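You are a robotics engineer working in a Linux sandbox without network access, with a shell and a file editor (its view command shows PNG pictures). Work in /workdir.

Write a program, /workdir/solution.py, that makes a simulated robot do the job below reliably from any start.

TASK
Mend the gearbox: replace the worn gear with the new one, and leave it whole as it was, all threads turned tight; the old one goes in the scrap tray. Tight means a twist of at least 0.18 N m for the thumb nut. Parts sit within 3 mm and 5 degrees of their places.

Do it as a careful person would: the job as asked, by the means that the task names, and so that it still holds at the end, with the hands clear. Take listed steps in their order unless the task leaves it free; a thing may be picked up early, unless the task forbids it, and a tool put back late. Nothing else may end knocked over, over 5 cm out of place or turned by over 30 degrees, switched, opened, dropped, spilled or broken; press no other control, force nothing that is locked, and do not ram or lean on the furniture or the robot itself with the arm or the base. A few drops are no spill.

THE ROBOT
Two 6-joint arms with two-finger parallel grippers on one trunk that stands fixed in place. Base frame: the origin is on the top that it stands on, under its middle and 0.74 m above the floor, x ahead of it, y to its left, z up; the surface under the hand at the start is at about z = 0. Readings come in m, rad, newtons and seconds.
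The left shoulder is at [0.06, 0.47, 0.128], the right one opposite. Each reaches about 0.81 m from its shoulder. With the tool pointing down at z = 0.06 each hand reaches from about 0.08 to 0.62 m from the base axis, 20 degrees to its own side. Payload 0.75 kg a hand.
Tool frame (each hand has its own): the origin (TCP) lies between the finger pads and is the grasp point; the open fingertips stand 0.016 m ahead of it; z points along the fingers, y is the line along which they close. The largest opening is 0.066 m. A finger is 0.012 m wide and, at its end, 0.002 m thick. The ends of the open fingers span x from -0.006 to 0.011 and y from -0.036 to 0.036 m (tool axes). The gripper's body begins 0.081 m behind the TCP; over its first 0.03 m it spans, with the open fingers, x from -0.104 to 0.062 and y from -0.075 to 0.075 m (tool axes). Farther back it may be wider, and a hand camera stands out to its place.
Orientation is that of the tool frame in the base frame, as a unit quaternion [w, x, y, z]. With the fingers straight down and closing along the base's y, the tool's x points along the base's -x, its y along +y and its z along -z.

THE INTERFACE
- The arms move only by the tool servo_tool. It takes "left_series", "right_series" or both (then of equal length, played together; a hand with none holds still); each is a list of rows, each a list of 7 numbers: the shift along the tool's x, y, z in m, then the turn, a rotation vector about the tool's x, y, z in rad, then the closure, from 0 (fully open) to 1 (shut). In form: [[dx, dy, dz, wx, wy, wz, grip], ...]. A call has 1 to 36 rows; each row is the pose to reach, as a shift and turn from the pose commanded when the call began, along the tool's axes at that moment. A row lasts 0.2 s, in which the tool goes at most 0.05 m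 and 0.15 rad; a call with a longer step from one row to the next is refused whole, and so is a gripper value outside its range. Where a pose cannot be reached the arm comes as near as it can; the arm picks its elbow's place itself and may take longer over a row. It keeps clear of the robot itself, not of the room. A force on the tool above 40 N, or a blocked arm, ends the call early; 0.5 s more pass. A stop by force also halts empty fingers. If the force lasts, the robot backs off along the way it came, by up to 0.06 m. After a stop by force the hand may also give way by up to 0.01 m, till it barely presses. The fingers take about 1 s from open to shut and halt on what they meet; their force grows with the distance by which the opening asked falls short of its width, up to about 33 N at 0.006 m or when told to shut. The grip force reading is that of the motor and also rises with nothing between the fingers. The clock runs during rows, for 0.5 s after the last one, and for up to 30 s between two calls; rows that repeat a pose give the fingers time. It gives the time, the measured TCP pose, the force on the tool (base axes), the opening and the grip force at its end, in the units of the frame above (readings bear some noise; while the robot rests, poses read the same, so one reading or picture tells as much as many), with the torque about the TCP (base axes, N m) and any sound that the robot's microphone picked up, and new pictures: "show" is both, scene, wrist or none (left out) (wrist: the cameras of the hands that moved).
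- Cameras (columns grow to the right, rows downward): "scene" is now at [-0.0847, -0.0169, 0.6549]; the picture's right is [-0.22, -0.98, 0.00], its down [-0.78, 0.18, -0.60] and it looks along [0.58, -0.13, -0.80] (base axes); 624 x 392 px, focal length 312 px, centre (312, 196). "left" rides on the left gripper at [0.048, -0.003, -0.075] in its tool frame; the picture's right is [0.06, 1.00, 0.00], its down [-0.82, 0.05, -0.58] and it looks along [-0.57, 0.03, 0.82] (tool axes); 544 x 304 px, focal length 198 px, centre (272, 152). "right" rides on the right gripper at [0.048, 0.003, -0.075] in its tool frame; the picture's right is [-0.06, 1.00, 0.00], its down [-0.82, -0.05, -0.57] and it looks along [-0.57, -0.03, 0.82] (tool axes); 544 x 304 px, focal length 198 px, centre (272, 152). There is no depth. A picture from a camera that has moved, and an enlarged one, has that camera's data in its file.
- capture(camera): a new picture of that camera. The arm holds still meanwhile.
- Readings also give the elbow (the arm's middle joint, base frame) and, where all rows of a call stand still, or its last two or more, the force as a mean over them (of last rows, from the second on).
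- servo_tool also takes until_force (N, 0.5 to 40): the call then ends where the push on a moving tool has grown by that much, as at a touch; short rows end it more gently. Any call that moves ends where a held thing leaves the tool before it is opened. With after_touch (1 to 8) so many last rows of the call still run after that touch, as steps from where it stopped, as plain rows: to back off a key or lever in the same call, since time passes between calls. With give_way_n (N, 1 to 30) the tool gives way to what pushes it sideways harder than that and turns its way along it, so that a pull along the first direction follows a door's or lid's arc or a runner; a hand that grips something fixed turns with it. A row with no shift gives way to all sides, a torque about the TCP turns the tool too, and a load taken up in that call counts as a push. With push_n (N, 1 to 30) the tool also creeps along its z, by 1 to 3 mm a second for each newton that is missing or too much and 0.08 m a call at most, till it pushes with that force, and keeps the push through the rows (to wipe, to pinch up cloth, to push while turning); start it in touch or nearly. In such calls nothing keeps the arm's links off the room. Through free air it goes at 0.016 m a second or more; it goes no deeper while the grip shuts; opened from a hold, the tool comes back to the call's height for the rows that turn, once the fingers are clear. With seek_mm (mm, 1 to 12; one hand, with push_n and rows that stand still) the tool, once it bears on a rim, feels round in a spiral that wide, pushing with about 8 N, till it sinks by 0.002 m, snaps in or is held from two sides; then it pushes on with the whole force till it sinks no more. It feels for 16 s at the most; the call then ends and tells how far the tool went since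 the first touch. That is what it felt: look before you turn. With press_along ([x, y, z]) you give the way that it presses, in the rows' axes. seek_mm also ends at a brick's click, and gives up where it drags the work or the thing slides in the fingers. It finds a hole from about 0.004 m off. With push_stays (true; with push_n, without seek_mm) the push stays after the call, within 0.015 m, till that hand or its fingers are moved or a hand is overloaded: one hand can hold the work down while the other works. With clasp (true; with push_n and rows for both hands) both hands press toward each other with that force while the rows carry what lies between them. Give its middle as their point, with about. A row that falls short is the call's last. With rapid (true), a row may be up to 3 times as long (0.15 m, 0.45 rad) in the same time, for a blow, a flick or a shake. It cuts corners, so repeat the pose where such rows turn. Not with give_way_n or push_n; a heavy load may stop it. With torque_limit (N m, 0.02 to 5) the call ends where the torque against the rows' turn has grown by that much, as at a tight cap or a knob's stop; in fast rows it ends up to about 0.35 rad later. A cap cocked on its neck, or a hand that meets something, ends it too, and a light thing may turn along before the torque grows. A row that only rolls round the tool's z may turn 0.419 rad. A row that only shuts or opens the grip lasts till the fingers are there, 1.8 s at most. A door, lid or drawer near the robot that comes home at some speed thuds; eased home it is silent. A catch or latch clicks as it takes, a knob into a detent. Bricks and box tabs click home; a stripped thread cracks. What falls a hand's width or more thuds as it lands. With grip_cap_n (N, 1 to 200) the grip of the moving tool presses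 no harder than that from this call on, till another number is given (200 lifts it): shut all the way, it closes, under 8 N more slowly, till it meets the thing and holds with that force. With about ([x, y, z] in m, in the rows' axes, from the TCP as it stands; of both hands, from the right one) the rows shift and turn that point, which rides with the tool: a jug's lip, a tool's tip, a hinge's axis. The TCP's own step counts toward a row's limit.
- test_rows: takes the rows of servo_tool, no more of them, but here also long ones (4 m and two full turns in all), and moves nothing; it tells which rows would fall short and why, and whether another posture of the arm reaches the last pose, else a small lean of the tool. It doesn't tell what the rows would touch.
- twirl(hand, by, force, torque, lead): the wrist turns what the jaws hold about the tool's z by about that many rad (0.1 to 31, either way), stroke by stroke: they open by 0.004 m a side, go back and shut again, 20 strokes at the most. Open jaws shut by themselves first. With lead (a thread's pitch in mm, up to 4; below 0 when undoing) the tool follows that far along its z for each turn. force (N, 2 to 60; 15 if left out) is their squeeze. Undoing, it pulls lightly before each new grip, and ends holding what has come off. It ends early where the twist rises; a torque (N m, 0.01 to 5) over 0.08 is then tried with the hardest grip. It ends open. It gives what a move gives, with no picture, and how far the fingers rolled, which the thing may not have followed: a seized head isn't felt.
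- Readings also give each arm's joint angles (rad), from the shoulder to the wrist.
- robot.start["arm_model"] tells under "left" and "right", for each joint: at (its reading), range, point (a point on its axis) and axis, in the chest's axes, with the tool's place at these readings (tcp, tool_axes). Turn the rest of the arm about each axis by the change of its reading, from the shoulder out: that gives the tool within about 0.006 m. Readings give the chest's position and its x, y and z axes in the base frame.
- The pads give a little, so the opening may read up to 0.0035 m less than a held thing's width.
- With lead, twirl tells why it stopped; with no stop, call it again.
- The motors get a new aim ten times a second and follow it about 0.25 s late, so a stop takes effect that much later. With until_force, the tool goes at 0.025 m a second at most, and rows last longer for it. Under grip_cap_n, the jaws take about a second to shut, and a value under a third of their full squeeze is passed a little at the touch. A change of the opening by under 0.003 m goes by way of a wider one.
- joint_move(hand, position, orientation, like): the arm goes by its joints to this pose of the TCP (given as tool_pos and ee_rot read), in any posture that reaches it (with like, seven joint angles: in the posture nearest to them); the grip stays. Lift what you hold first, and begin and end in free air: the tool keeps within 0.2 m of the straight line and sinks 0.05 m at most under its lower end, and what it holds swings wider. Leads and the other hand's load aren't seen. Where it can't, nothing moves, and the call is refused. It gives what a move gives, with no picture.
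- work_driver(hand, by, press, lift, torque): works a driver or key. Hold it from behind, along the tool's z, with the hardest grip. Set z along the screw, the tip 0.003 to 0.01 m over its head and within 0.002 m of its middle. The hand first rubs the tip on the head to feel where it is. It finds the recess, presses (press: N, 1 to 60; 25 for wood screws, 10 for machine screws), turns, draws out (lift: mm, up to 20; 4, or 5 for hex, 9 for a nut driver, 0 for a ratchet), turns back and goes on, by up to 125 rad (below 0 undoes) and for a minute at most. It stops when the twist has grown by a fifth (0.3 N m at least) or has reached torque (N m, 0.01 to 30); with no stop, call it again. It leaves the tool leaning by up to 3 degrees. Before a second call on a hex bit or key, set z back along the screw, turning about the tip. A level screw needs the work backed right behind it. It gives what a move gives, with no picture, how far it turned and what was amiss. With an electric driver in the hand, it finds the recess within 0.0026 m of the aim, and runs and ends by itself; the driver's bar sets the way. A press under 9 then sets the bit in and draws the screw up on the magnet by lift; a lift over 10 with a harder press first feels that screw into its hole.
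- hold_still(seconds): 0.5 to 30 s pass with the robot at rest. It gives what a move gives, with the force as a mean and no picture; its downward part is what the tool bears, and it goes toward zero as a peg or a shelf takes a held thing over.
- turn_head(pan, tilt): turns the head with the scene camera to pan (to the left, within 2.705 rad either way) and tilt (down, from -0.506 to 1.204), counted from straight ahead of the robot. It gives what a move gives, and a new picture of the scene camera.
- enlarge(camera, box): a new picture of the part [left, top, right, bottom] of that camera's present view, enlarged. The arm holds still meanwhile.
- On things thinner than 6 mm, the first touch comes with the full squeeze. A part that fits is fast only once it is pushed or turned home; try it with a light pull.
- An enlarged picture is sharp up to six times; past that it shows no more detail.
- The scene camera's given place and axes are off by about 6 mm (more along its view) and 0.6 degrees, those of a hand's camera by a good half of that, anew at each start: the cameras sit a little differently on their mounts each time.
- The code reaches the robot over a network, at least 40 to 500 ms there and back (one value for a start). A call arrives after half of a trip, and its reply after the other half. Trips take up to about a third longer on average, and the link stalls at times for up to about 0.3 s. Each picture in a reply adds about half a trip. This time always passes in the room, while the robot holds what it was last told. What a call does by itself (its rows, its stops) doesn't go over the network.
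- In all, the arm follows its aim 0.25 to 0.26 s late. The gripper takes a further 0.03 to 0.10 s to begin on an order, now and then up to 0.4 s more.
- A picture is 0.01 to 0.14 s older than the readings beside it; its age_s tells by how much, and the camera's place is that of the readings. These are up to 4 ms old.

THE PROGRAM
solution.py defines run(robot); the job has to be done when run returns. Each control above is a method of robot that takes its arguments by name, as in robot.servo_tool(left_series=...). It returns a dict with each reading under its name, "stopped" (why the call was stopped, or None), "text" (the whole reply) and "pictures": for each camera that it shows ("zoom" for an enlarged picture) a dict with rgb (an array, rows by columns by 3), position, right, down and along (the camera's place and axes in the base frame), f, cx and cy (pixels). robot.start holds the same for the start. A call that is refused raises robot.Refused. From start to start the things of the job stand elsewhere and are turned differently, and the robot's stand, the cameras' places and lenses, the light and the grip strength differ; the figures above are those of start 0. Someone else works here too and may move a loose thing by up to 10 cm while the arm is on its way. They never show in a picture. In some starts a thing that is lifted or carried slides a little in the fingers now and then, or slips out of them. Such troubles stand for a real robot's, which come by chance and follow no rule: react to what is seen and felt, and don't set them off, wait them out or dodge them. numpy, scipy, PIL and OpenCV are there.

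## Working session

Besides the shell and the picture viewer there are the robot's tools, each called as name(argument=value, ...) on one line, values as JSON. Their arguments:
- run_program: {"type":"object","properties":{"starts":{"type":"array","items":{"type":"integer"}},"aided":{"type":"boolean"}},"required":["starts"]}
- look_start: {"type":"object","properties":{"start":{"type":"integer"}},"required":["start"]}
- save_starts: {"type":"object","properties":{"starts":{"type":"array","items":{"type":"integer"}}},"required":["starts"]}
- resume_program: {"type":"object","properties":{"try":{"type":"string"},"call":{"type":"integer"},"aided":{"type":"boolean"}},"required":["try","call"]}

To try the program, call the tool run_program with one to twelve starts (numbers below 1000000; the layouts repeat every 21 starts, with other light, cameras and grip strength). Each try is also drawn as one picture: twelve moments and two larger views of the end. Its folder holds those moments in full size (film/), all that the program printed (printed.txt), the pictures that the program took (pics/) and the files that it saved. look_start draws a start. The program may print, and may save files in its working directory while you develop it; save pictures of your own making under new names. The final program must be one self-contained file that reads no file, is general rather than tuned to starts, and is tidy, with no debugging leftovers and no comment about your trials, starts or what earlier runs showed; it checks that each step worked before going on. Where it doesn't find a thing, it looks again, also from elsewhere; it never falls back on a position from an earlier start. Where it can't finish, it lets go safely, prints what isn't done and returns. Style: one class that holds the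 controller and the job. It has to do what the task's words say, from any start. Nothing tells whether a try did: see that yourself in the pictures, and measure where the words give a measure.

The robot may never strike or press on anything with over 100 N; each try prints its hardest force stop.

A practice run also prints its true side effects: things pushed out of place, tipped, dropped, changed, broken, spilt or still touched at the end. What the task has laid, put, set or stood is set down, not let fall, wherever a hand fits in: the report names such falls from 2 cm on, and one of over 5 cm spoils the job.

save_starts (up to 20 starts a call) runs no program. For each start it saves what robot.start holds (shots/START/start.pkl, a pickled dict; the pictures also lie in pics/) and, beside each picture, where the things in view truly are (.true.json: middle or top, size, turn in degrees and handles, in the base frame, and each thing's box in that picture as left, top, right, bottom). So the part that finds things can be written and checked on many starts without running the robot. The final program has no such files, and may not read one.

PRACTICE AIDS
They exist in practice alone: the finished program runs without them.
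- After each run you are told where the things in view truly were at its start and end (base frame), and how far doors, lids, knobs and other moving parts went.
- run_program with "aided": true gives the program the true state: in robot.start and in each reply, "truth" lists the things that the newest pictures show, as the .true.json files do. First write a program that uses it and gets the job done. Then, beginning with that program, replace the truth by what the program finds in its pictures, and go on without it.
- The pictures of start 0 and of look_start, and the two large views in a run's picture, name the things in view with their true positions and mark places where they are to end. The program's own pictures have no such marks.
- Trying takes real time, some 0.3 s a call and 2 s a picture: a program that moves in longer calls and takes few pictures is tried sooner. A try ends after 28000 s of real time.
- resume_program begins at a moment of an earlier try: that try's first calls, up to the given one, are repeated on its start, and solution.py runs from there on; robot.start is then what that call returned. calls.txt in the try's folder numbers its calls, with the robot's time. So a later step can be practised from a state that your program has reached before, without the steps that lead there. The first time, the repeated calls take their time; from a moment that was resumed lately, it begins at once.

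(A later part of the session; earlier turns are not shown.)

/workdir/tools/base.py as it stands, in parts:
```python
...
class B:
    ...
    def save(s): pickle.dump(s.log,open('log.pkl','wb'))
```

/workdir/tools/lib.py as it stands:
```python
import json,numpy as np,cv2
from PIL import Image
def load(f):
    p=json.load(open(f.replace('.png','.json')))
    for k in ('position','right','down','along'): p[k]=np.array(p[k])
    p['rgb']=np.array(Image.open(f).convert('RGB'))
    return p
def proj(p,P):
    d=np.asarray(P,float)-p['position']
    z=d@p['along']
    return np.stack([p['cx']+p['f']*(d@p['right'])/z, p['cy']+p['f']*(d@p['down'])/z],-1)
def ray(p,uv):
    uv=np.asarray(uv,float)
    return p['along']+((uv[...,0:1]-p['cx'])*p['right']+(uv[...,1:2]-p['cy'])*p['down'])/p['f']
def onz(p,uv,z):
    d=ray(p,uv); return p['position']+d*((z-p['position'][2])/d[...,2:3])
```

```bash
cd /workdir; cat >> tools/lib.py <<'E'
from scipy.spatial.transform import Rotation as Rot
import pickle
np.set_printoptions(precision=4,suppress=True,linewidth=200)
def plots(items,out,cols=3,w=420,h=280):
    rows=(len(items)+cols-1)//cols
    M=np.full((rows*h,cols*w,3),255,np.uint8)
    C=[(0,0,200),(200,0,0),(0,140,0),(200,120,0),(150,0,150),(0,150,150),(80,80,80)]
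    for k,(title,series) in enumerate(items):
        ox,oy=(k%cols)*w,(k//cols)*h
        xs=np.concatenate([np.asarray(s[0],float) for s in series]); ys=np.concatenate([np.asarray(s[1],float) for s in series])
        x0,x1,y0,y1=xs.min(),xs.max()+1e-9,ys.min(),ys.max()+1e-9
        f=lambda x,y:(int(ox+50+(x-x0)/(x1-x0)*(w-60)),int(oy+h-25-(y-y0)/(y1-y0)*(h-50)))
        cv2.rectangle(M,f(x0,y0),f(x1,y1),(180,180,180))
        if y0<0<y1: cv2.line(M,f(x0,0),f(x1,0),(180,180,180))
        for t,pt in ((f'{y0:.3g}',(ox,oy+h-25)),(f'{y1:.3g}',(ox,oy+30)),(f'{x0:.3g}',(ox+50,oy+h-8)),(f'{x1:.3g}',(ox+w-50,oy+h-8)),(title,(ox+60,oy+15))):
            cv2.putText(M,t,pt,0,0.42,(0,0,0),1,cv2.LINE_AA)
        for i,s in enumerate(series):
            pts=[f(x,y) for x,y in zip(s[0],s[1])]
            if len(s)<3: cv2.polylines(M,[np.array(pts,np.int32)],False,C[i%7],1,cv2.LINE_AA)
            for p in pts: cv2.circle(M,p,2,C[i%7],-1)
    Image.fromarray(M).save(out)
def pose(r,h):
    q=r[h+'_ee_rot']; return np.array(r[h+'_tool_pos']),Rot.from_quat([q[1],q[2],q[3],q[0]]).as_matrix()
class Arm:
    def __init__(s,start,h):
        m=start['arm_model'][h]; k=[0,1,3,4,5,6]
        s.at=np.array(m['at'])[k]; s.pt=np.array(m['point'])[k]+start['chest position']; s.ax=np.array(m['axis'])[k]
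        s.ax/=np.linalg.norm(s.ax,axis=1)[:,None]
        s.tcp=np.array(m['tcp'])+start['chest position']; s.R=Rot.from_matrix(np.array(m['tool_axes']).T).as_matrix()
    def fk(s,q,full=False):
        R=np.eye(3);t=np.zeros(3);P=[];A=[]
        for i in range(6):
            P.append(R@s.pt[i]+t);A.append(R@s.ax[i])
            Q=Rot.from_rotvec(s.ax[i]*(q[i]-s.at[i])).as_matrix()
            t=t+R@(s.pt[i]-Q@s.pt[i]);R=R@Q
        p=R@s.tcp+t
        if full:
            P=np.array(P);A=np.array(A)
            return p,R@s.R,np.vstack([np.cross(A,p-P).T,A.T]),P
        return p,R@s.R
    def ik(s,P,R,q):
        q=np.array(q,float)
        for i in range(30):
            p,Q,J,_=s.fk(q,True)
            e=np.r_[P-p,Rot.from_matrix(R@Q.T).as_rotvec()]
            if np.abs(e).max()<1e-7:break
            d=np.linalg.solve(J.T@J+1e-8*np.eye(6),J.T@e); q+=d*min(1,0.3/np.abs(d).max())
        return q
def joints(r,h): return np.array(r[h+'_joint angles'])[[0,1,3,4,5,6]]
E
cat > /tmp/an.py <<'E'
import sys; sys.path.insert(0,'tools')
from lib import *
st=pickle.load(open('shots/0/start.pkl','rb')); L=pickle.load(open('runs/007_start0/log.pkl','rb'))
A=Arm(st,'left'); p,R=pose(st,'left')
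qc=[];qm=[];pc=[];pm=[];fe=[];F=[];qi=[]
for n,k,r in L:
    if n=='servo_tool':
        row=np.array(k['left_series'][-1]); p=p+R@row[:3]; R=R@Rot.from_rotvec(row[3:6]).as_matrix()
    q=joints(r,'left'); qm.append(q); qc.append(A.ik(p,R,q)); pc.append(p); pm.append(pose(r,'left')[0]); fe.append(A.fk(q)[0]-pm[-1]); F.append(r['left_ft_force'])
qc,qm,pc,pm,fe,F=map(np.array,(qc,qm,pc,pm,fe,F))
print('fk err',fe.mean(0),fe.std(0))
i=np.arange(len(qc))
it=[(f'joint {j} cmd/meas mrad',[(i,(qc[:,j]-qc[0,j])*1e3),(i,(qm[:,j]-qc[0,j])*1e3)]) for j in range(6)]
it+=[(f'joint {j} meas-cmd',[(i,(qm[:,j]-qc[:,j])*1e3)]) for j in range(6)]
it+=[(f'pos {j}',[(i,(pc[:,j]-pc[0,j])*1e3),(i,(pm[:,j]-pc[0,j])*1e3)]) for j in range(3)]
plots(it,'pics/a.png',3,600,260)
print(L[5][2]['text'])
E
python3 /tmp/an.py
```

```text
fk err [-0.      0.0001 -0.0004] [0.0003 0.0003 0.0004]
time_s: 6.4
left_tool_pos: [0.3907, 0.0484, 0.1356]
left_ee_rot: [0.004, 0.379, 0.925, -0.002]
left_ft_force: [-0.1, 0.8, 0.7]
left_torque: [0.03, 0.04, 0.03]
left_finger_gap: 0.0659
left_grip_force: 0.1
left_joint angles: [0.906, 0.679, 0.0, 0.855, 0.0, 1.6, 0.127]
left_elbow: [0.2045, 0.2835, 0.3232]
right_tool_pos: [0.3372, -0.0958, 0.2186]
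right_ee_rot: [-0.008, 0.001, 1.0, -0.01]
right_ft_force: [-0.6, -0.2, 0.2]
right_torque: [0.02, 0.01, 0.0]
right_finger_gap: 0.066
right_grip_force: 0.0
right_joint angles: [0.932, 0.405, 0.0, 1.04, 0.002, 1.723, 0.934]
right_elbow: [0.1643, -0.3341, 0.3787]
left joints allow a turn about the tool's z of: [3.142, -2.793]
chest position: [-0.0, 0.0001, 0.1277]
chest axes: [[1.0, 0.0, 0.0], [0.0, 1.0, 0.0], [0.0, 0.0, 1.0]]
head pan, tilt: [-0.22, 0.934]
```

View /workdir/pics/a.png

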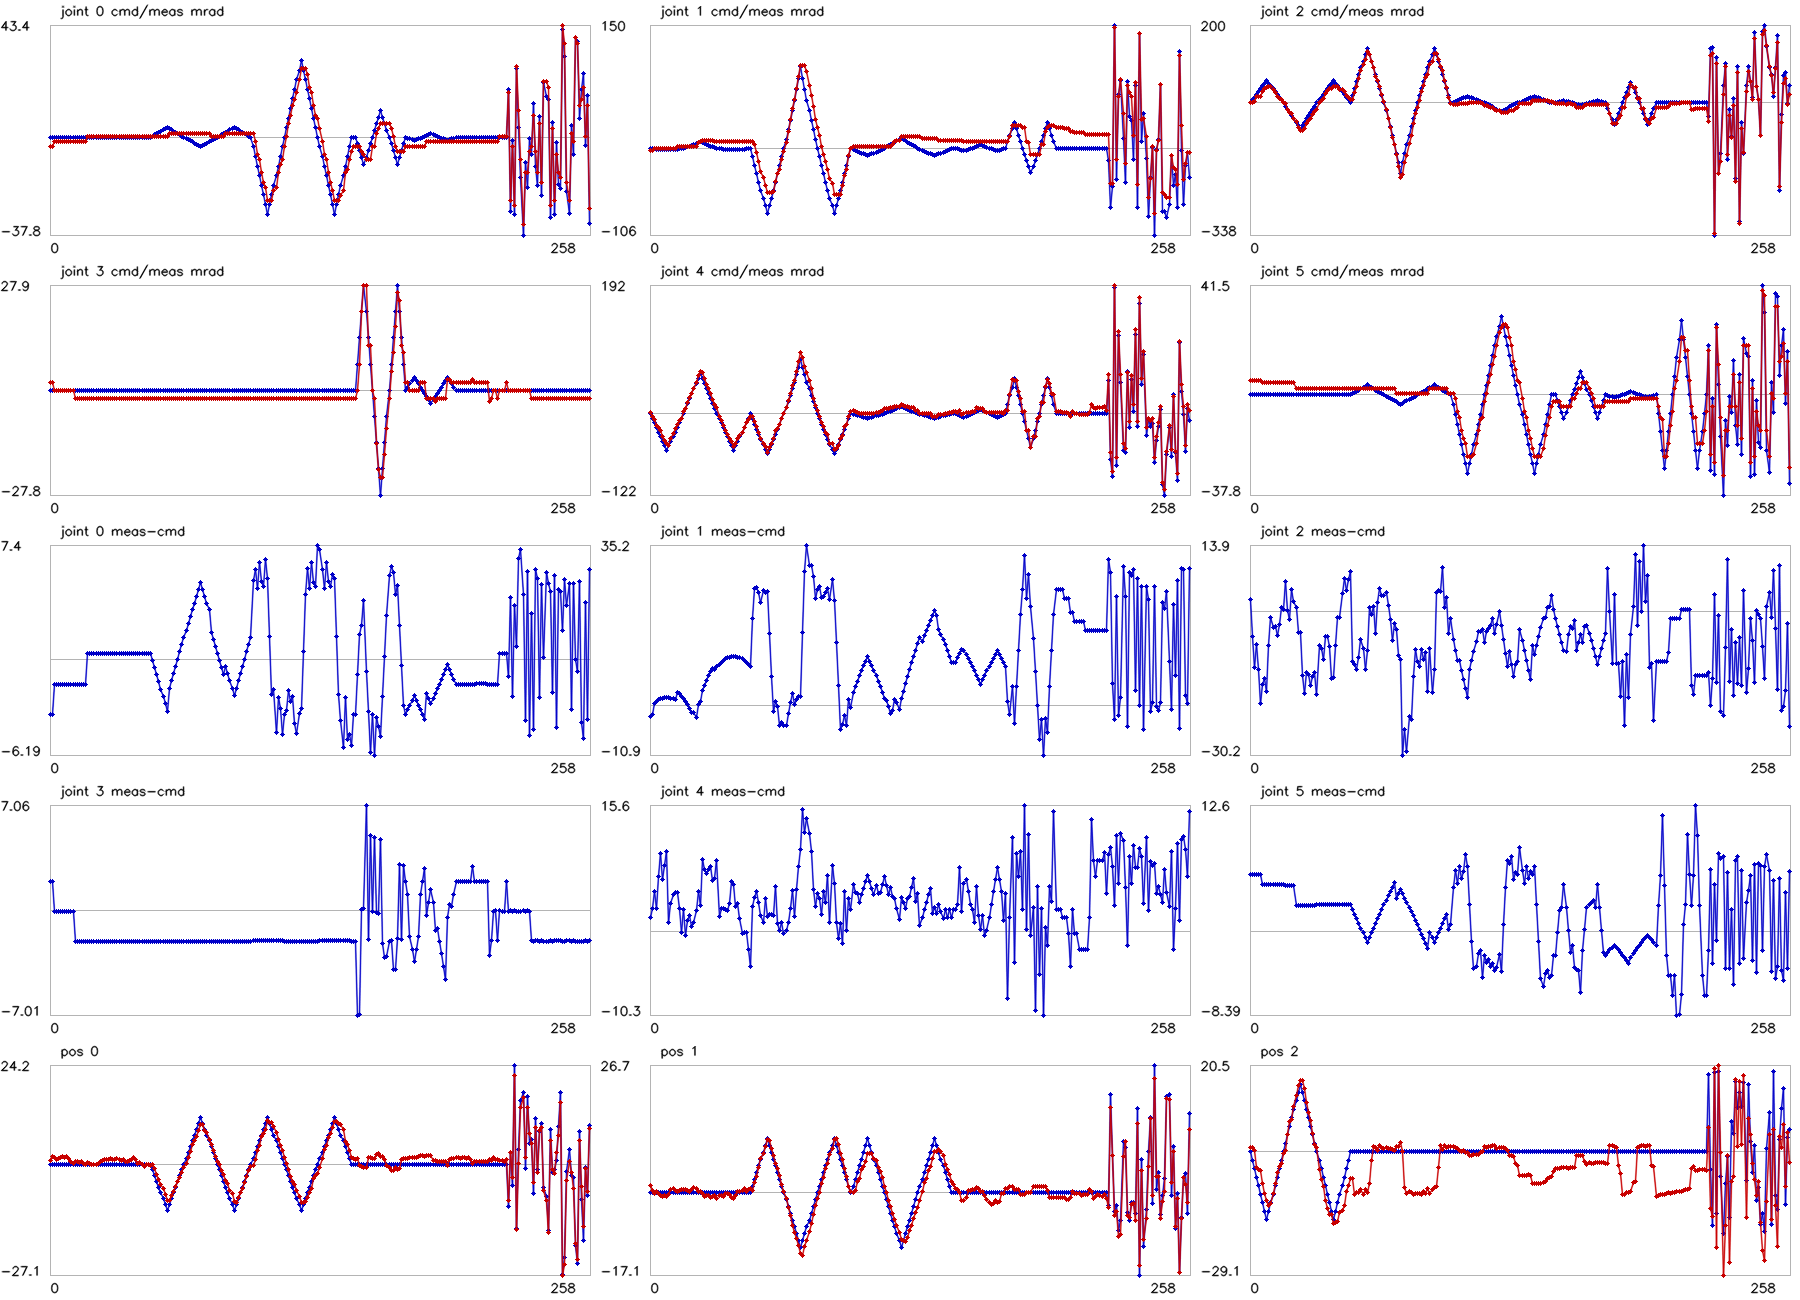

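```bash
cd /workdir; cat >> /tmp/an.py <<'E'
qi=np.array([A.ik(*pose(r,'left'),joints(r,'left')) for n,k,r in L])
print('ik-q',(qi-qm).mean(0),(qi-qm).std(0))
it=[]
for j in (1,2,4):
    it.append((f'j{j} small steps: meas-cmd vs cmd',[(qc[1:145,j]*1e3,(qm-qc)[1:145,j]*1e3)]))
    d=np.diff(qc[:,j])[-40:]
    it.append((f'j{j} random: meas-cmd vs move',[(d*1e3,(qm-qc)[-40:,j]*1e3,0)]))
    it.append((f'j{j} ',[(i[:100],(qm-qc)[:100,j]*1e3),(i[:100],(qi-qc)[:100,j]*1e3),(i[:100],np.sign(np.r_[0,np.diff(qc[:100,j])])*3)]))
for j in (0,3,5):
    d=np.diff(qc[:,j])[-40:]
    it.append((f'j{j} random: meas-cmd vs move',[(d*1e3,(qm-qc)[-40:,j]*1e3,0)]))
plots(it,'pics/a.png',3,600,280)
E
python3 /tmp/an.py | tail -1
```

```text
ik-q [ 0.0001  0.0002 -0.0017 -0.      0.0013 -0.    ] [0.0007 0.0012 0.0021 0.0008 0.0017 0.001 ]
```

View /workdir/pics/a.png

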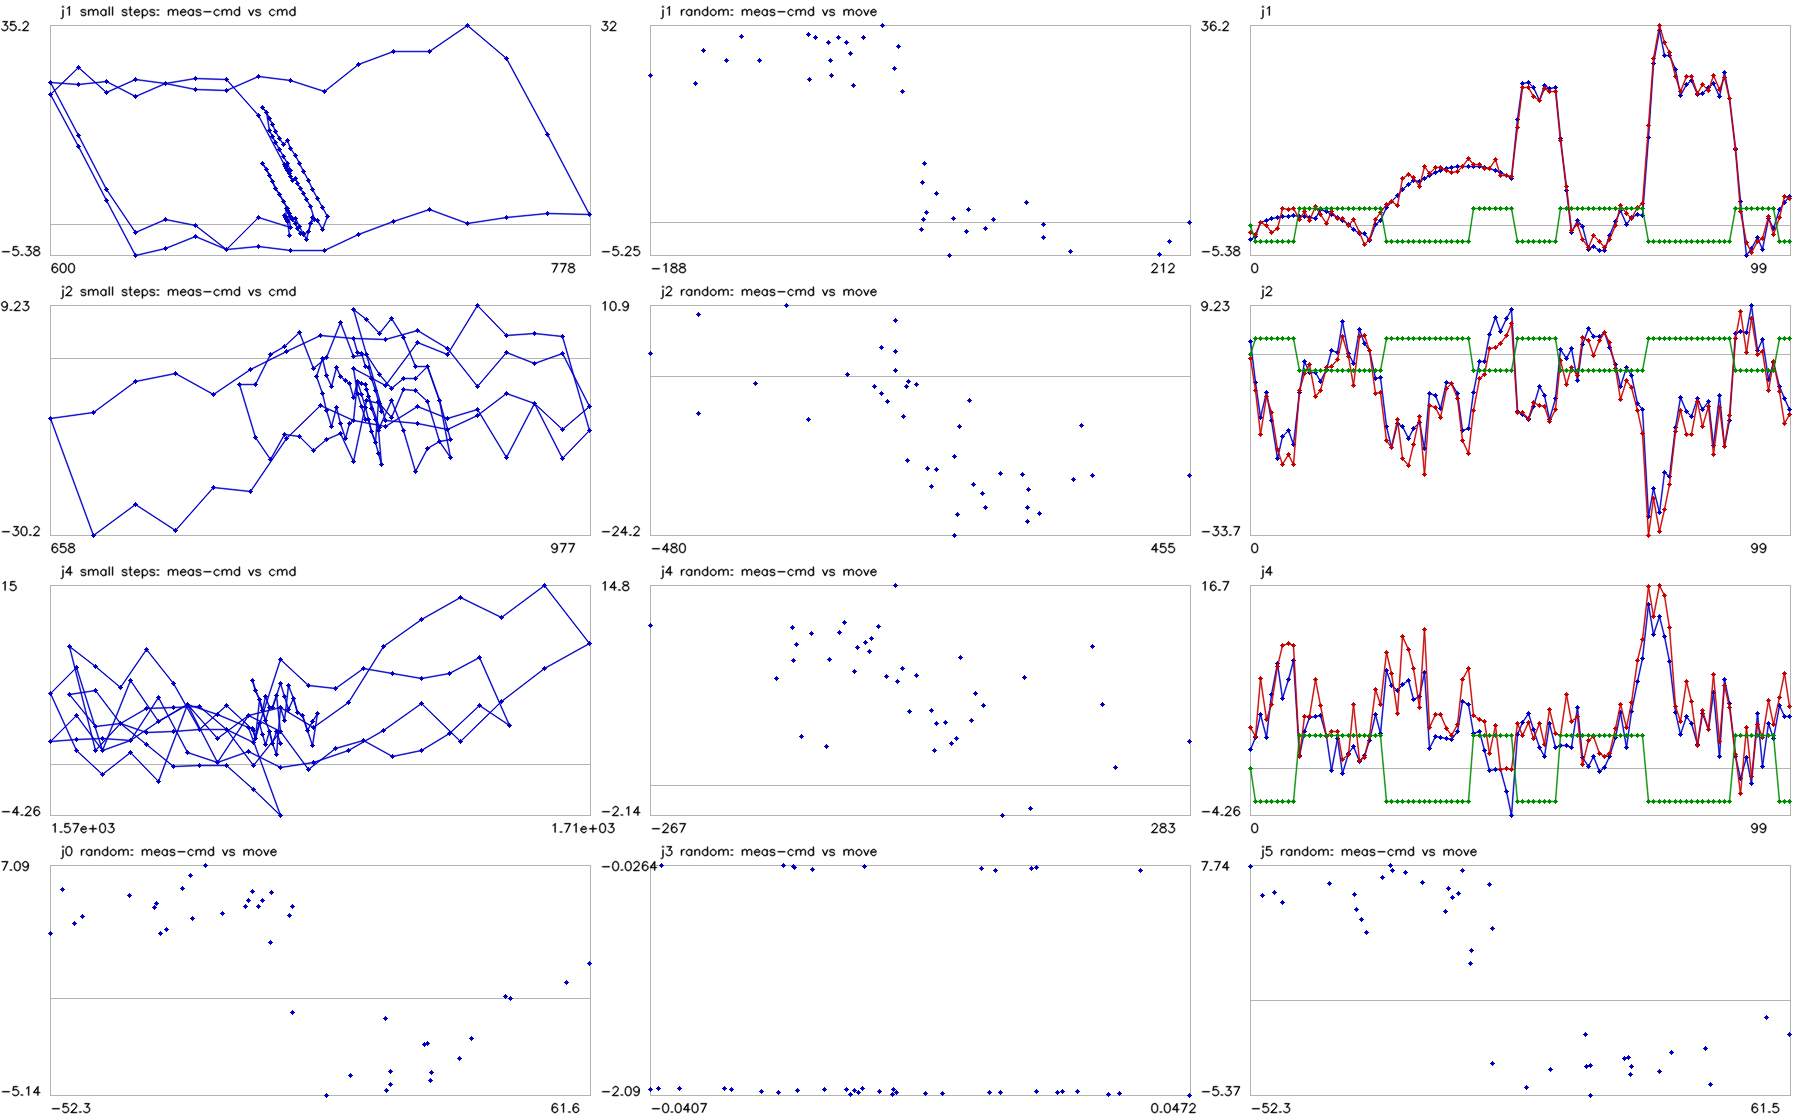

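```bash
cd /workdir; cat > tools/vis.py <<'E'
import numpy as np, cv2
from scipy.spatial.transform import Rotation as Rot
def proj(p,P):
    d=np.asarray(P,float)-p['position']
    z=d@p['along']
    return np.stack([p['cx']+p['f']*(d@p['right'])/z, p['cy']+p['f']*(d@p['down'])/z],-1)
def frame(p=(0,0,0),w=(0,0,0)):
    T=np.eye(4); T[:3,:3]=Rot.from_rotvec(w).as_matrix(); T[:3,3]=p; return T
def app(T,P): return np.asarray(P,float)@T[:3,:3].T+T[:3,3]
def seg(a,b,n,pol=0):
    a=np.array(a,float);b=np.array(b,float); t=(np.arange(n)+.5)/n
    return np.c_[a+t[:,None]*(b-a),np.tile((b-a)/np.linalg.norm(b-a),(n,1)),np.full(n,pol)]
def rect(x0,x1,y0,y1,z,n,pol=0):
    c=[(x0,y0,z),(x1,y0,z),(x1,y1,z),(x0,y1,z)]
    return np.vstack([seg(c[i],c[(i+1)%4],n,pol) for i in range(4)])
def circ(c,r,n,pol=0,a0=0,a1=2*np.pi):
    a=a0+(np.arange(n)+.5)/n*(a1-a0); z=np.zeros(n)
    return np.c_[np.array(c)+r*np.c_[np.cos(a),np.sin(a),z],-np.sin(a),np.cos(a),z,np.full(n,pol)]
def gray(p):
    if 'g' not in p: p['g']=cv2.GaussianBlur(np.log(p['rgb'].astype(np.float32).mean(2)+12),(0,0),0.7)
    return p['g']
def profiles(p,T,M,S):
    X=app(T,M[:,:3]); uv=proj(p,X); t=proj(p,X+1e-4*M[:,3:6]@T[:3,:3].T)-uv; t/=np.linalg.norm(t,axis=1)[:,None]+1e-12
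    n=np.c_[-t[:,1],t[:,0]]
    s=np.arange(-S-1,S+2); g=gray(p); acc=0
    for k in (-1.5,0,1.5):
        q=(uv[:,None]+k*t[:,None]+s[None,:,None]*n[:,None]-0.5).astype(np.float32)
        acc=acc+cv2.remap(g,q[...,0],q[...,1],cv2.INTER_LINEAR,borderMode=cv2.BORDER_REPLICATE)/3
    d=(acc[:,2:]-acc[:,:-2])/2
    d=np.where(M[:,6:7]==0,np.abs(d),d*M[:,6:7])
    H,W=g.shape
    ok=(uv[:,0]>3)&(uv[:,0]<W-3)&(uv[:,1]>3)&(uv[:,1]<H-3)
    return uv,n,d,ok
def fit(pics,model,T,sig=(0.02,)*3+(0.1,)*3,ranges=(0.008,0.005,0.003,0.002,0.001,0.001,0.0007),thr=0.02):
    T=T.copy(); x=np.zeros(6); sig=np.array(sig)
    for rg in ranges:
        obs=[]
        for p in pics:
            M=model(app(np.linalg.inv(T),p['position'])) if callable(model) else model
            dist=np.linalg.norm(T[:3,3]-p['position']); S=max(2,int(round(rg*p['f']/dist)))
            uv,n,d,ok=profiles(p,T,M,S)
            s=np.arange(-S,S+1)
            pk=np.zeros_like(d); pk[:,1:-1]=np.where((d[:,1:-1]>=d[:,2:])&(d[:,1:-1]>d[:,:-2]),d[:,1:-1],0)
            k=np.argmax(np.minimum(pk,thr*5)*np.exp(-(s/S)**2)+0.05*pk,1); i=np.arange(len(k)); k=np.clip(k,1,2*S-1)
            a,b,c=d[i,k-1],d[i,k],d[i,k+1]
            off=s[k]+np.clip(0.5*(a-c)/np.minimum(a-2*b+c,-1e-9),-.5,.5)
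            good=ok&(pk[i,k]>thr)
            obs.append((p,M[good,:3],(uv+n*off[:,None])[good],n[good],S,ok.sum()))
        for it in range(4):
            A=np.diag(1/sig**2); g=-x/sig**2; res=[]
            for p,X,m,n,S,_ in obs:
                uv=proj(p,app(T,X)); r=((m-uv)*n).sum(1)
                J=np.stack([((proj(p,app(T@frame(e[:3],e[3:]),X))-uv)*n).sum(1)/1e-6 for e in np.eye(6)*1e-6],1)
                c=max(0.5,S*0.25); w=1/(1+(r/c)**2)**2/max(1,c*c)
                A+=J.T@(J*w[:,None]); g+=J.T@(w*r); res.append(r)
            dx=np.linalg.solve(A,g); x+=dx; T=T@frame(dx[:3],dx[3:])
    r=np.concatenate(res); tot=sum(o[5] for o in obs)
    inl=np.abs(r)<1
    return T,dict(share=inl.sum()/max(tot,1),rms=np.sqrt(np.mean(r[inl]**2)) if inl.any() else 9,obs=obs,sd=np.sqrt(np.diag(np.linalg.inv(A))))
def draw(p,T,M,info=None,sc=2,gain=1.6):
    im=np.clip(255*(p['rgb']/255.*gain)**0.7,0,255).astype(np.uint8)
    im=cv2.resize(im,None,fx=sc,fy=sc,interpolation=cv2.INTER_CUBIC)
    if callable(M): M=M(app(np.linalg.inv(T),p['position']))
    for u in proj(p,app(T,M[:,:3])): cv2.circle(im,tuple(np.round((u*sc-.5)*16).astype(int)),20,(255,0,0),-1,cv2.LINE_AA,4)
    if info:
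        for o in info['obs']:
            if o[0] is p:
                for u in o[2]: cv2.circle(im,tuple(np.round((u*sc-.5)*16).astype(int)),14,(0,255,0),-1,cv2.LINE_AA,4)
    return im
E
cat > /tmp/an2.py <<'E'
import sys; sys.path.insert(0,'tools')
from lib import *; from vis import *
L=pickle.load(open('runs/006_start0/log.pkl','rb'))
caps=[(r['pictures']['left'],i) for i,(n,k,r) in enumerate(L) if n=='capture' and k['camera']=='left']
M=rect(-.064,.064,-.029,.029,.058,30,1)
T0=frame([.389,.049,0],[0,0,np.radians(135)])
ims=[]
for p,i in caps[:3]:
    z=L[i+1][2]['pictures']['zoom']
    T,info=fit([p],M,T0,ranges=(.015,.01,.006,.004,.002,.001))
    T,info=fit([p,z],M,T)
    d=np.linalg.inv(T0)@T
    print(d[:3,3]*1e3,np.degrees(Rot.from_matrix(d[:3,:3]).as_rotvec()),info['share'],info['rms'],info['sd']*1e3)
    ims.append(np.hstack([draw(p,T,M,info,1.5),draw(z,T,M,info,1.5)]))
Image.fromarray(np.vstack(ims)).save('pics/a.png')
print(L[caps[0][1]][2].keys(), L[caps[0][1]+1][2].keys())
E
python3 /tmp/an2.py
```

```text
[ 0.6455 -5.5966 -1.8139] [-0.2624 -1.8339  1.6164] 0.7383966244725738 0.3301904858608705 [ 0.3691  0.6363  0.3924 11.6403  5.2316  1.9585]
[-3.0473 -5.9984 -5.877 ] [ 0.2342 -0.3056  1.5658] 0.8472906403940886 0.1998132667258543 [0.2222 0.4094 0.2098 7.7635 3.8419 1.4982]
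[-3.0252 -5.9543 -6.1421] [ 0.2053 -0.3536  1.6012] 0.84 0.10971477653851668 [0.1867 0.3599 0.1754 6.9226 3.3826 1.3523]
dict_keys(['stopped', 'text', 'taken', 'truth', 'pictures']) dict_keys(['stopped', 'text', '2.00 times; it has an f, cx and cy of its own', 'truth', 'pictures'])
```

View /workdir/pics/a.png

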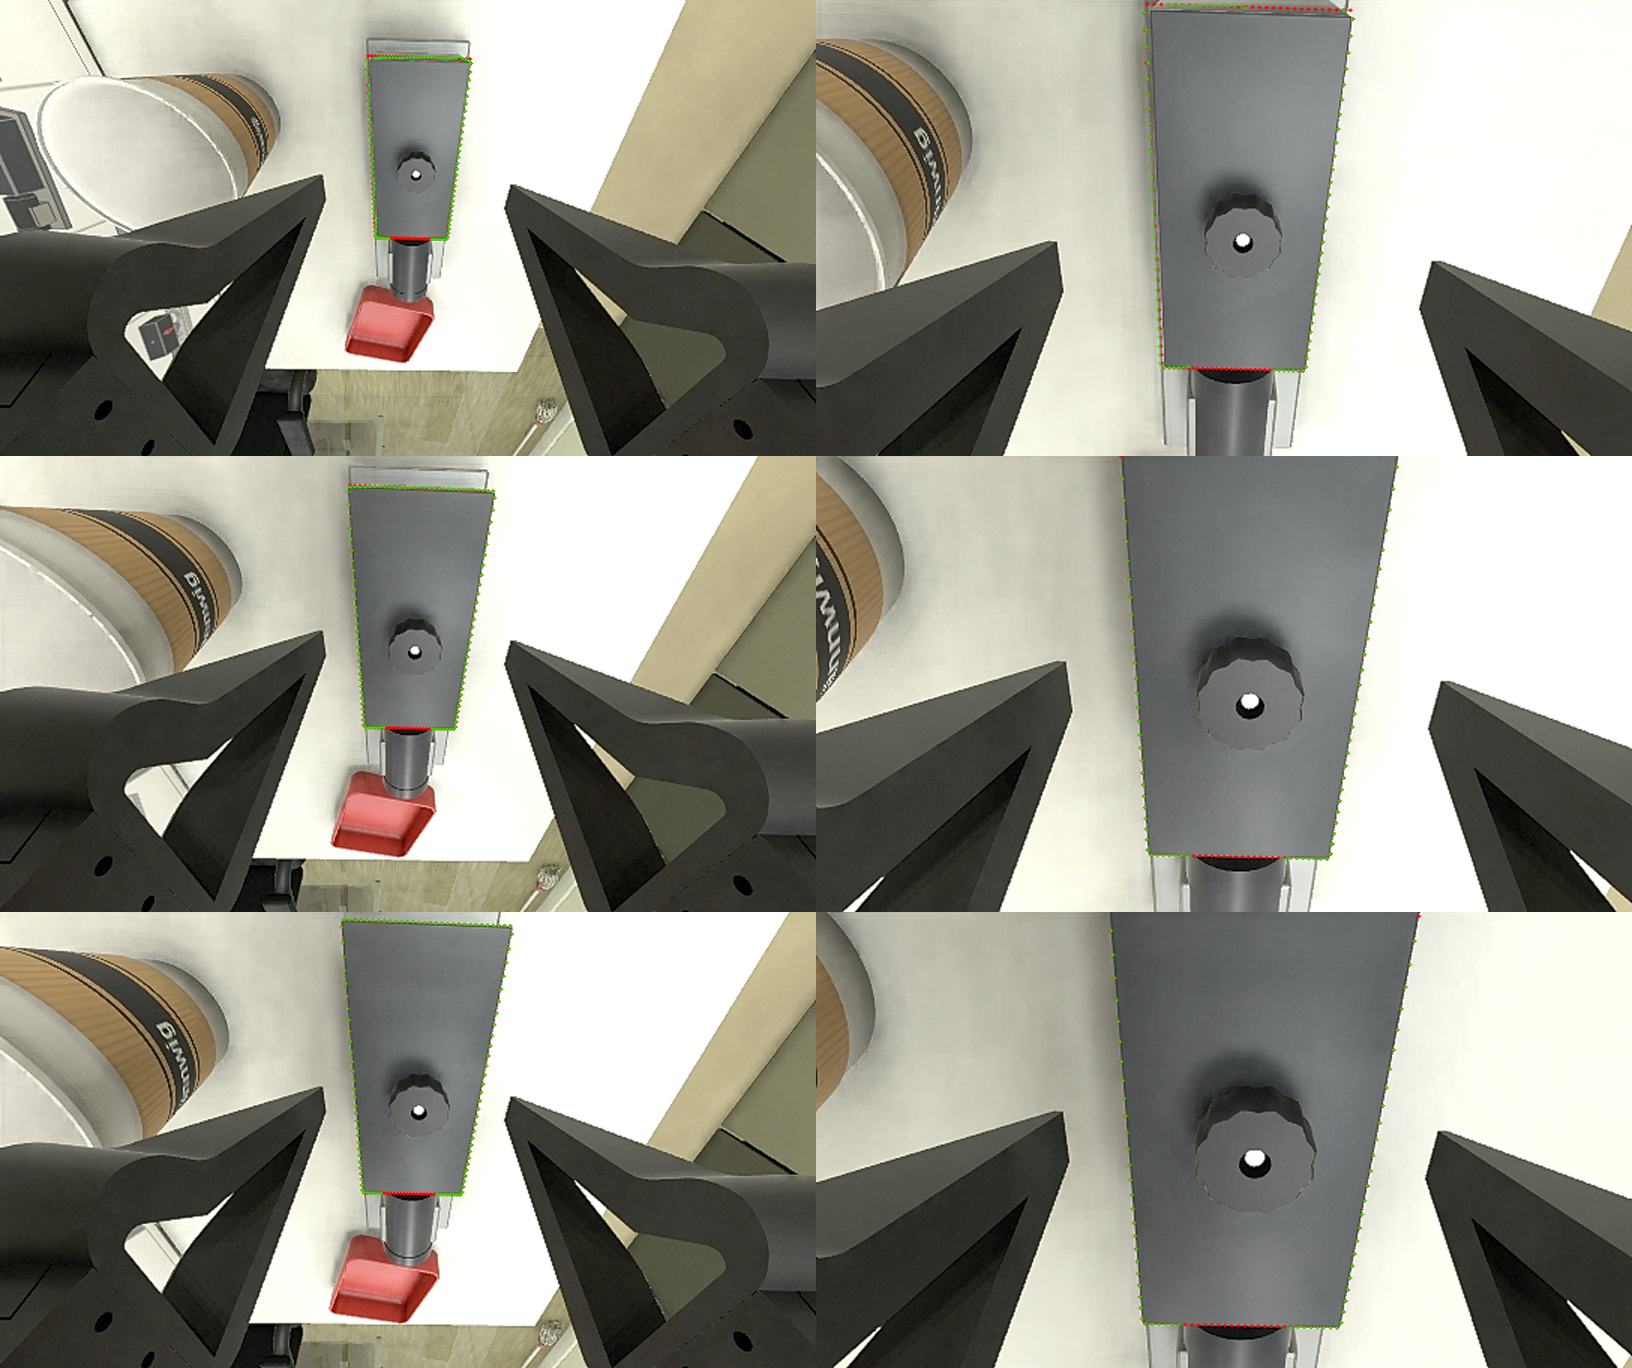

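```bash
cd /workdir; cat > tools/ctl.py <<'E'
import pickle
np.set_printoptions(precision=4,suppress=True,linewidth=200)
HANDS=('left','right'); JOINTS=[0,1,3,4,5,6]
def rv(R): return Rot.from_matrix(R[:3,:3]).as_rotvec()
def down(p,yaw):
    T=frame(p,(0,0,yaw)); T[:3,1:3]*=-1; return T
def diff(A,B): return np.r_[A[:3,3]-B[:3,3],rv(A[:3,:3]@B[:3,:3].T)]
class B:
    BAND=np.array([4.5,13,7.5,2,1.5,4.5])*1e-3
    def __init__(s,robot,start=None):
        s.robot=robot; s.log=[]; s.grip={h:0. for h in HANDS}
        st=start or robot.start; s.chain={}; s.q={}
        for h in HANDS:
            m=st['arm_model'][h]; ax=np.array(m['axis'])[JOINTS]; T=frame(np.array(m['tcp'])+st['chest position']); T[:3,:3]=Rot.from_matrix(np.array(m['tool_axes']).T).as_matrix()
            s.chain[h]=(np.array(m['at'])[JOINTS],np.array(m['point'])[JOINTS]+st['chest position'],ax/np.linalg.norm(ax,axis=1)[:,None],T)
        s.slack={h:np.zeros(6) for h in HANDS}; s.off={h:np.zeros(6) for h in HANDS}
        s.take(robot.start)
    def fk(s,h,q,full=False):
        at,pt,ax,T0=s.chain[h]; R=np.eye(3);t=np.zeros(3);P=[];A=[]
        Qs=Rot.from_rotvec(ax*(q-at)[:,None]).as_matrix()
        for i in range(6):
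            P.append(R@pt[i]+t);A.append(R@ax[i]); t=t+R@(pt[i]-Qs[i]@pt[i]);R=R@Qs[i]
        T=np.eye(4);T[:3,:3]=R;T[:3,3]=t;T=T@T0
        if full:
            P=np.array(P);A=np.array(A); return T,np.vstack([np.cross(A,T[:3,3]-P).T,A.T]),P
        return T
    def ik(s,h,T,q):
        q=np.array(q,float)
        for i in range(40):
            F,J,_=s.fk(h,q,True); e=diff(T,F)
            if np.abs(e).max()<1e-6:break
            d=np.linalg.solve(J.T@J+1e-7*np.eye(6),J.T@e); q+=d*min(1,0.3/np.abs(d).max())
        return q
    def rpose(s,h):
        q=s.r[h+'_ee_rot']; T=frame(s.r[h+'_tool_pos']); T[:3,:3]=Rot.from_quat([*q[1:],q[0]]).as_matrix(); return T
    def take(s,r):
        s.r=r
        for h in HANDS: s.q[h]=s.ik(h,s.rpose(h),np.array(r[h+'_joint angles'])[JOINTS])
    def pose(s,h): return s.fk(h,s.q[h]+s.off[h])
    def call(s,name,**k):
        r=getattr(s.robot,name)(**k)
        if 'left_tool_pos' in r: s.take(r)
        s.log.append((name,k,r)); return r
    def play(s,h,qs,hold=0,**k):
        """qs: joint readings wanted row by row"""
        q0=s.q[h].copy(); a0=q0+s.slack[h]; inv=np.linalg.inv(s.fk(h,a0)); rows=[]; sl=s.slack[h].copy(); last=q0.copy()
        for q in qs:
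            mv=np.abs(q-last)>1e-3
            sl=np.where(mv,np.sign(q-last)*s.BAND,sl); last=np.where(mv,q,last)
            D=inv@s.fk(h,last+sl); rows.append([*map(float,D[:3,3]),*map(float,rv(D)),s.grip[h]])
        r=s.call('servo_tool',**{h+'_series':rows+rows[-1:]*hold},**k)
        s.slack[h]=np.clip(last+sl-s.q[h],-s.BAND,s.BAND)
        moved=np.abs(s.q[h]-q0)>3e-3
        s.slack[h]=np.where(moved,sl,s.slack[h])
        return r
    def line(s,h,T,step=0.03,astep=0.1,**k):
        F=s.pose(h); e=diff(T,F); n=int(max(1,np.ceil(np.linalg.norm(e[:3])/step),np.ceil(np.linalg.norm(e[3:])/astep)))
        q=s.q[h]+s.off[h]; qs=[]
        for i in range(1,n+1):
            G=frame(F[:3,3]+e[:3]*i/n,e[3:]*i/n); G[:3,:3]=G[:3,:3]@F[:3,:3]
            q=s.ik(h,G,q); qs.append(q-s.off[h])
        return s.play(h,qs,**k)
    def go(s,h,T,it=4,tol=0.0005,verbose=True,**k):
        out=[]
        for i in range(it):
            r=s.line(h,T,**k); e=diff(s.pose(h),T); out.append(str(np.round(e[:3]*1e3,1)))
            if np.linalg.norm(e[:2])<tol and abs(e[2])<2*tol: break
        if verbose: print(h,' '.join(out),np.round(np.degrees(e[3:]),2),r['stopped'] or '')
        return r
    def setgrip(s,h,g,**k):
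        s.grip[h]=g; return s.call('servo_tool',**{h+'_series':[[0,0,0,0,0,0,g]]},**k)
    def zoom(s,cam,p,P,w):
        u,v=proj(p,P); H,W=p['rgb'].shape[:2]; hh=w*H/W
        u=np.clip(u,w,W-w); v=np.clip(v,hh,H-hh)
        return s.call('enlarge',camera=cam,box=[int(u-w),int(v-hh),int(u+w),int(v+hh)])['pictures']['zoom']
    def cap(s,cam): return s.call('capture',camera=cam)['pictures'][cam]
    def save(s): pickle.dump(s.log,open('log.pkl','wb'))
E
cat tools/vis.py tools/ctl.py > solution.py; cat >> solution.py <<'E'
def run(robot):
    import os
    print(os.getcwd(),os.path.exists('/workdir/tools/ctl.py'))
    b=B(robot); pickle.dump(robot.start,open('start.pkl','wb'))
    T={t['name']:t for t in robot.start['truth'] if 'centre' in t}
    n=np.array(T['thumb nut']['centre']); y=np.radians(135)
    b.go('left',down([n[0]-.014,n[1]+.014,0.16],y),it=1)
    p=b.cap('left')
    b.call('enlarge',camera='left',box=[170,70,374,184])
    rng=np.random.default_rng(0)
    for i in range(16):
        dy=0 if i<10 else [-.4,-.8,0.4,0.8,1.2,0][i-10]
        G=down([n[0],n[1],0.125],y+dy)@frame([0.02,0,0])
        G[:3,3]+=rng.uniform(-1,1,3)*(0.012 if i%2 else 0.003)*(i<10)
        b.go('left',G,hold=i//2%2)
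        p=b.cap('left'); b.zoom('left',p,n-[0,0,.01]+G[:3,0]*0.01,170)
    b.save()
E
```

```text
(no output)
```

run_program(starts=[0,101,202], aided=true)

```text
start 0: the program ran to its end; ended at 66 s after 94 calls; force stops 0; side effects: none; picture: runs/008_start0/film.png
truly, at the start (base frame, m): gear middle [0.204, 0.034, 0.013], turned -172.0 degrees; gear cover middle [0.389, 0.049, 0.035], turned 135.0 degrees; thumb nut middle [0.389, 0.049, 0.066], turned 135.0 degrees; scrap tray top [0.541, -0.136, 0.004], turned 118.0 degrees; paper cup middle [0.279, -0.039, 0.056], turned 120.0 degrees; leaflet middle [0.202, -0.226, 0.133], turned 136.0 degrees; drive housing middle [0.418, 0.02, 0.036], turned 135.0 degrees; scrap tray middle [0.541, -0.136, 0.014], turned 118.0 degrees
truly, at the end (base frame, m): gear middle [0.204, 0.034, 0.013], turned -172.0 degrees; gear cover middle [0.389, 0.049, 0.035], turned 135.0 degrees; thumb nut middle [0.389, 0.049, 0.066], turned 135.0 degrees; scrap tray top [0.541, -0.136, 0.004], turned 118.0 degrees; drive housing middle [0.418, 0.02, 0.036], turned 135.0 degrees; paper cup middle [0.279, -0.039, 0.056], turned 120.0 degrees; leaflet middle [0.202, -0.226, 0.133], turned 136.0 degrees; scrap tray middle [0.541, -0.136, 0.014], turned 118.0 degrees
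/workdir/runs/008_start0 True
left [ 0.2  0.  -2.9] [0.7  0.2  0.08] 
left [ 0.2 -0.6 -0.4] [ 0.4 -0.2  1.4] [-0.9  3.  -2.6] [ 1.7 -1.2  2.4] [-0.34 -0.23 -0.13] 
left [ 0.4 -1.2  0.3] [-0.5 -0.2 -0.2] [0.04 0.11 0.44] 
left [0.9 0.3 1.3] [-1.6 -0.  -0.4] [ 2.2 -1.4 -0.5] [-2.2  3.3 -2.6] [0.67 0.72 0.33] 
left [ 2.2  0.2 -0.9] [-0.6 -1.9  0.8] [-0.9 -0.2  0.9] [ 0.4  0.8 -0.8] [ 0.02 -0.26 -0.03] 
left [-2.5 -1.4  0.4] [2.5 1.6 0.8] [-2.3  0.1 -3.4] [ 1.1 -1.3  4.2] [-0.13 -0.32 -0.13] 
left [ 1.   1.  -1.7] [-0.9 -0.2  1. ] [0.7 0.2 0.5] [ 0.6 -0.2 -0.2] [-0.11  0.04 -0.03] 
left [ 0.1  0.5 -1.3] [ 0.1 -1.1 -0.6] [-0.5 -0.6 -1.3] [0.4 0.9 0.6] [-0.21  0.09 -0.03] 
left [-1.4 -1.8  0.4] [0.4 0.8 0.2] [-0.  -0.7  1. ] [ 0.6 -0.1  0.4] [ 0.06 -0.15 -0.03] 
left [-0.1  0.3  0.3] [ 0.06 -0.15 -0.03] 
left [ 0.8  0.3 -0.1] [ 0.  -1.4 -0.2] [-1.4  0.8 -0.3] [ 1.8 -0.6 -0.3] [-0.19 -0.17  0.23] 
left [-2.   2.2 -2.4] [ 0.9  0.3 -0.1] [ 0.6 -0.1  1. ] [-0.1 -0.8  0.7] [-0.1   0.06 -0.07] 
left [-0.4  0.6 -0.4] [ 0.5  0.1 -0.1] [ 0.4 -0.6  1. ] [-0.5  0.1 -1.5] [-0.   0.  -0.3] 
left [-0.2  0.7 -0.5] [-1.5 -1.2  0.8] [ 0.3  0.4 -0.3] [ 0.4  0.5 -0.9] [ 0.32 -0.18 -0.18] 
left [-0.6 -0.3  1.1] [ 0.5 -0.1  1.3] [ 0.6  0.7 -1.5] [-0.1  0.1 -2.4] [0.23 0.12 0.08] 
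left [0.3 0.2 2.3] [ 0.9 -0.4  2. ] [-0.4  0.4 -3. ] [-0.3 -0.6 -1. ] [-0.   -0.    0.37] 
left [-0.5  1.2  2.1] [-0.4 -0.1 -1.4] [ 0.1 -1.   0.7] [-0.6 -1.2  1.4] [-0.11  0.04 -0.28]

start 101: the program ran to its end; ended at 59 s after 84 calls; force stops 0; side effects: none; picture: runs/008_start101/film.png
truly, at the start (base frame, m): gear middle [0.267, 0.212, 0.02], turned -47.0 degrees; gear cover middle [0.389, 0.049, 0.035], turned 135.0 degrees; thumb nut middle [0.389, 0.049, 0.066], turned 135.0 degrees; scrap tray top [0.549, -0.146, 0.004], turned 120.0 degrees; paper cup middle [0.279, -0.039, 0.056], turned 120.0 degrees; leaflet middle [0.184, -0.22, 0.133], turned 136.0 degrees; drive housing middle [0.418, 0.02, 0.036], turned 135.0 degrees; scrap tray middle [0.549, -0.146, 0.014], turned 120.0 degrees
truly, at the end (base frame, m): gear middle [0.267, 0.212, 0.02], turned -47.0 degrees; gear cover middle [0.389, 0.049, 0.035], turned 135.0 degrees; thumb nut middle [0.389, 0.049, 0.066], turned 135.0 degrees; scrap tray top [0.549, -0.146, 0.004], turned 120.0 degrees; drive housing middle [0.418, 0.02, 0.036], turned 135.0 degrees; paper cup middle [0.279, -0.039, 0.056], turned 120.0 degrees; leaflet middle [0.184, -0.22, 0.133], turned 136.0 degrees; scrap tray middle [0.549, -0.146, 0.014], turned 120.0 degrees
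/workdir/runs/008_start101 True
left [ 1.   1.6 -4.2] [0.75 0.31 0.23] 
left [-0.4 -2.1 -1.2] [0.1 0.1 0.6] [ 0.12 -0.3   0.23] 
left [1.6 0.9 1.4] [-1.2 -0.2  0.3] [-1.3 -0.1 -0.2] [ 0.5 -0.7 -0.5] [-0.09 -0.21 -0.13] 
left [-0.9  1.1  0. ] [-0.4 -0.1 -0.2] [ 0.04  0.11 -0.03] 
left [ 2.2 -0.2 -0.4] [0.3 0.3 0.5] [ 0.17 -0.19  0.08] 
left [-0.4  0.5  0.1] [ 0.7  0.4 -0.1] [ 0.6 -0.6 -0.6] [-0.7 -0.9  1.4] [-0.45 -0.19 -0.03] 
left [ 0.  -0.1  0.3] [0.13 0.32 0.08] 
left [-0.9  2.6 -2. ] [-0.1 -1.3  0.9] [-0.8 -0.9 -0.2] [-0.8  0.1  1. ] [ 0.11 -0.04 -0.03] 
left [ 0.6 -2.2  0.7] [-2.   0.8 -0. ] [ 0.6 -0.7  0.2] [ 0.7 -0.3 -0.5] [-0.11  0.04 -0.03] 
left [-0.2  1.  -0.1] [0.3 0.6 0.9] [ 2.6 -2.  -0.1] [-1.1  1.7 -1.3] [ 0.13  0.32 -0.13] 
left [-0.8  2.1 -0. ] [ 0.5 -1.  -0. ] [ 0.3 -0.7  0.5] [1.3 0.2 0.3] [-0.18 -0.42  0.23] 
left [ 0.1 -0.1  0.5] [-0.06 -0.1   0.09] 
left [-1.8  0.   0.2] [ 0.7 -1.8 -0.3] [-0.8  0.1 -0.7] [ 0.6  1.2 -0.8] [ 0.24 -0.24 -0.14] 
left [-0.1  1.6  2. ] [ 1.1 -0.7 -0. ] [-0.4 -0.2 -0.9] [ 0.22 -0.04 -0.29] 
left [-2.  -0.6  0.1] [-0.7 -1.3  0.1] [ 1.1 -0.4 -0.9] [ 0.9  1.2 -0.6] [0.11 0.   0.31] 
left [-0.8  0.7  0.9] [0.9 0.3 0.3] [ 0.2 -0.5  0.6] [-0.2 -0.4 -0.9] [-0.22 -0.05  0.15] 
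left [-0.7 -0.3 -0.2] [-0.3  0.4 -0.7] [ 0.02 -0.26 -0.18]

start 202: the program ran to its end; ended at 60 s after 88 calls; force stops 0; side effects: none; picture: runs/008_start202/film.png
truly, at the start (base frame, m): gear middle [0.488, 0.042, 0.013], turned -129.0 degrees; gear cover middle [0.354, 0.014, 0.035], turned 135.0 degrees; thumb nut middle [0.354, 0.014, 0.066], turned 135.0 degrees; scrap tray top [0.54, -0.19, 0.004], turned 168.0 degrees; paper cup middle [0.244, -0.074, 0.056], turned 120.0 degrees; drive housing middle [0.383, -0.015, 0.036], turned 135.0 degrees; leaflet middle [0.132, -0.245, 0.133], turned 148.0 degrees; scrap tray middle [0.54, -0.19, 0.014], turned 168.0 degrees
truly, at the end (base frame, m): gear middle [0.488, 0.042, 0.013], turned -129.0 degrees; gear cover middle [0.354, 0.014, 0.035], turned 135.0 degrees; thumb nut middle [0.354, 0.014, 0.066], turned 135.0 degrees; scrap tray top [0.54, -0.19, 0.004], turned 168.0 degrees; drive housing middle [0.383, -0.015, 0.036], turned 135.0 degrees; paper cup middle [0.244, -0.074, 0.056], turned 120.0 degrees; leaflet middle [0.132, -0.245, 0.133], turned 148.0 degrees; scrap tray middle [0.54, -0.19, 0.014], turned 168.0 degrees
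/workdir/runs/008_start202 True
left [ 2.1  1.6 -4.7] [0.55 0.14 0.23] 
left [-2.   0.5  0.6] [-1.7 -1.6  1.3] [ 0.5 -0.1  1.2] [ 1.4  0.6 -0.7] [-0.15 -0.06  0.08] 
left [ 3.9  1.6 -0. ] [-2.6 -0.8 -0.2] [-0.8 -1.4  0.9] [ 0.2 -1.6 -0.6] [-0.15 -0.06 -0.03] 
left [-0.1  1.3 -0.7] [ 0.1 -1.2  0. ] [-0.9  0.7 -0.1] [0.  0.2 0.2] [ 0.06 -0.15 -0.03] 
left [ 0.3 -1.5 -0.5] [ 0.3 -0.   1.5] [-1.  -0.2  0. ] [ 0.2 -0.5  1.2] [-0.57  0.11 -0.03] 
left [ 0.4  0.5 -1.2] [0.8 0.7 2.4] [-0.7  1.  -2.8] [-0.8 -0.1 -0.1] [-0.06  0.15 -0.03] 
left [1.1 0.9 0.5] [ 0.2 -1.  -1. ] [-0.8  0.6 -0.1] [-0.9 -0.6 -0.2] [-0.21  0.09 -0.03] 
left [ 0.3  0.  -0.3] [ 0.11 -0.04 -0.03] 
left [-0.1 -0.   0.9] [ 0.04  0.11 -0.03] 
left [ 0.3 -0.2 -0.3] [-0.19 -0.17 -0.03] 
left [1.4 1.  1.4] [-0.2 -1.1  0.3] [-1.7 -1.1 -1.9] [0.7 0.5 3.9] [ 0.08 -0.41 -0.03] 
left [-0.9  0.4 -0. ] [ 0.6  0.5 -1.3] [ 0.7 -0.   1.9] [ 0.1 -0.7  1.1] [-0.38 -0.16  0.09] 
left [-1.5 -0.7 -2.7] [0.5 0.2 2.3] [-0.2  2.2 -4. ] [ 0.7 -1.2  1.8] [ 0.16 -0.   -0.14] 
left [ 0.2  0.3 -1.1] [-2.2 -1.1  1. ] [-0.4 -1.5  1.3] [-0.5  0.5 -2.1] [ 0.61  0.12 -0.18] 
left [ 1.6  1.5 -0.5] [ 0.5 -0.9 -0.3] [-0.   0.2  0.9] [0.23 0.12 0.08] 
left [-0.6 -0.9  1. ] [-0.7  0.9 -2.4] [-0.2 -0.4 -0.8] [-0.16  0.2   0.26] 
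left [1.2 1.5 2. ] [ 1.8 -0.3  0.7] [-0.3 -0.7  0.1] [ 0.1  0.3 -0.4] [ 0.27 -0.24 -0.03]
```

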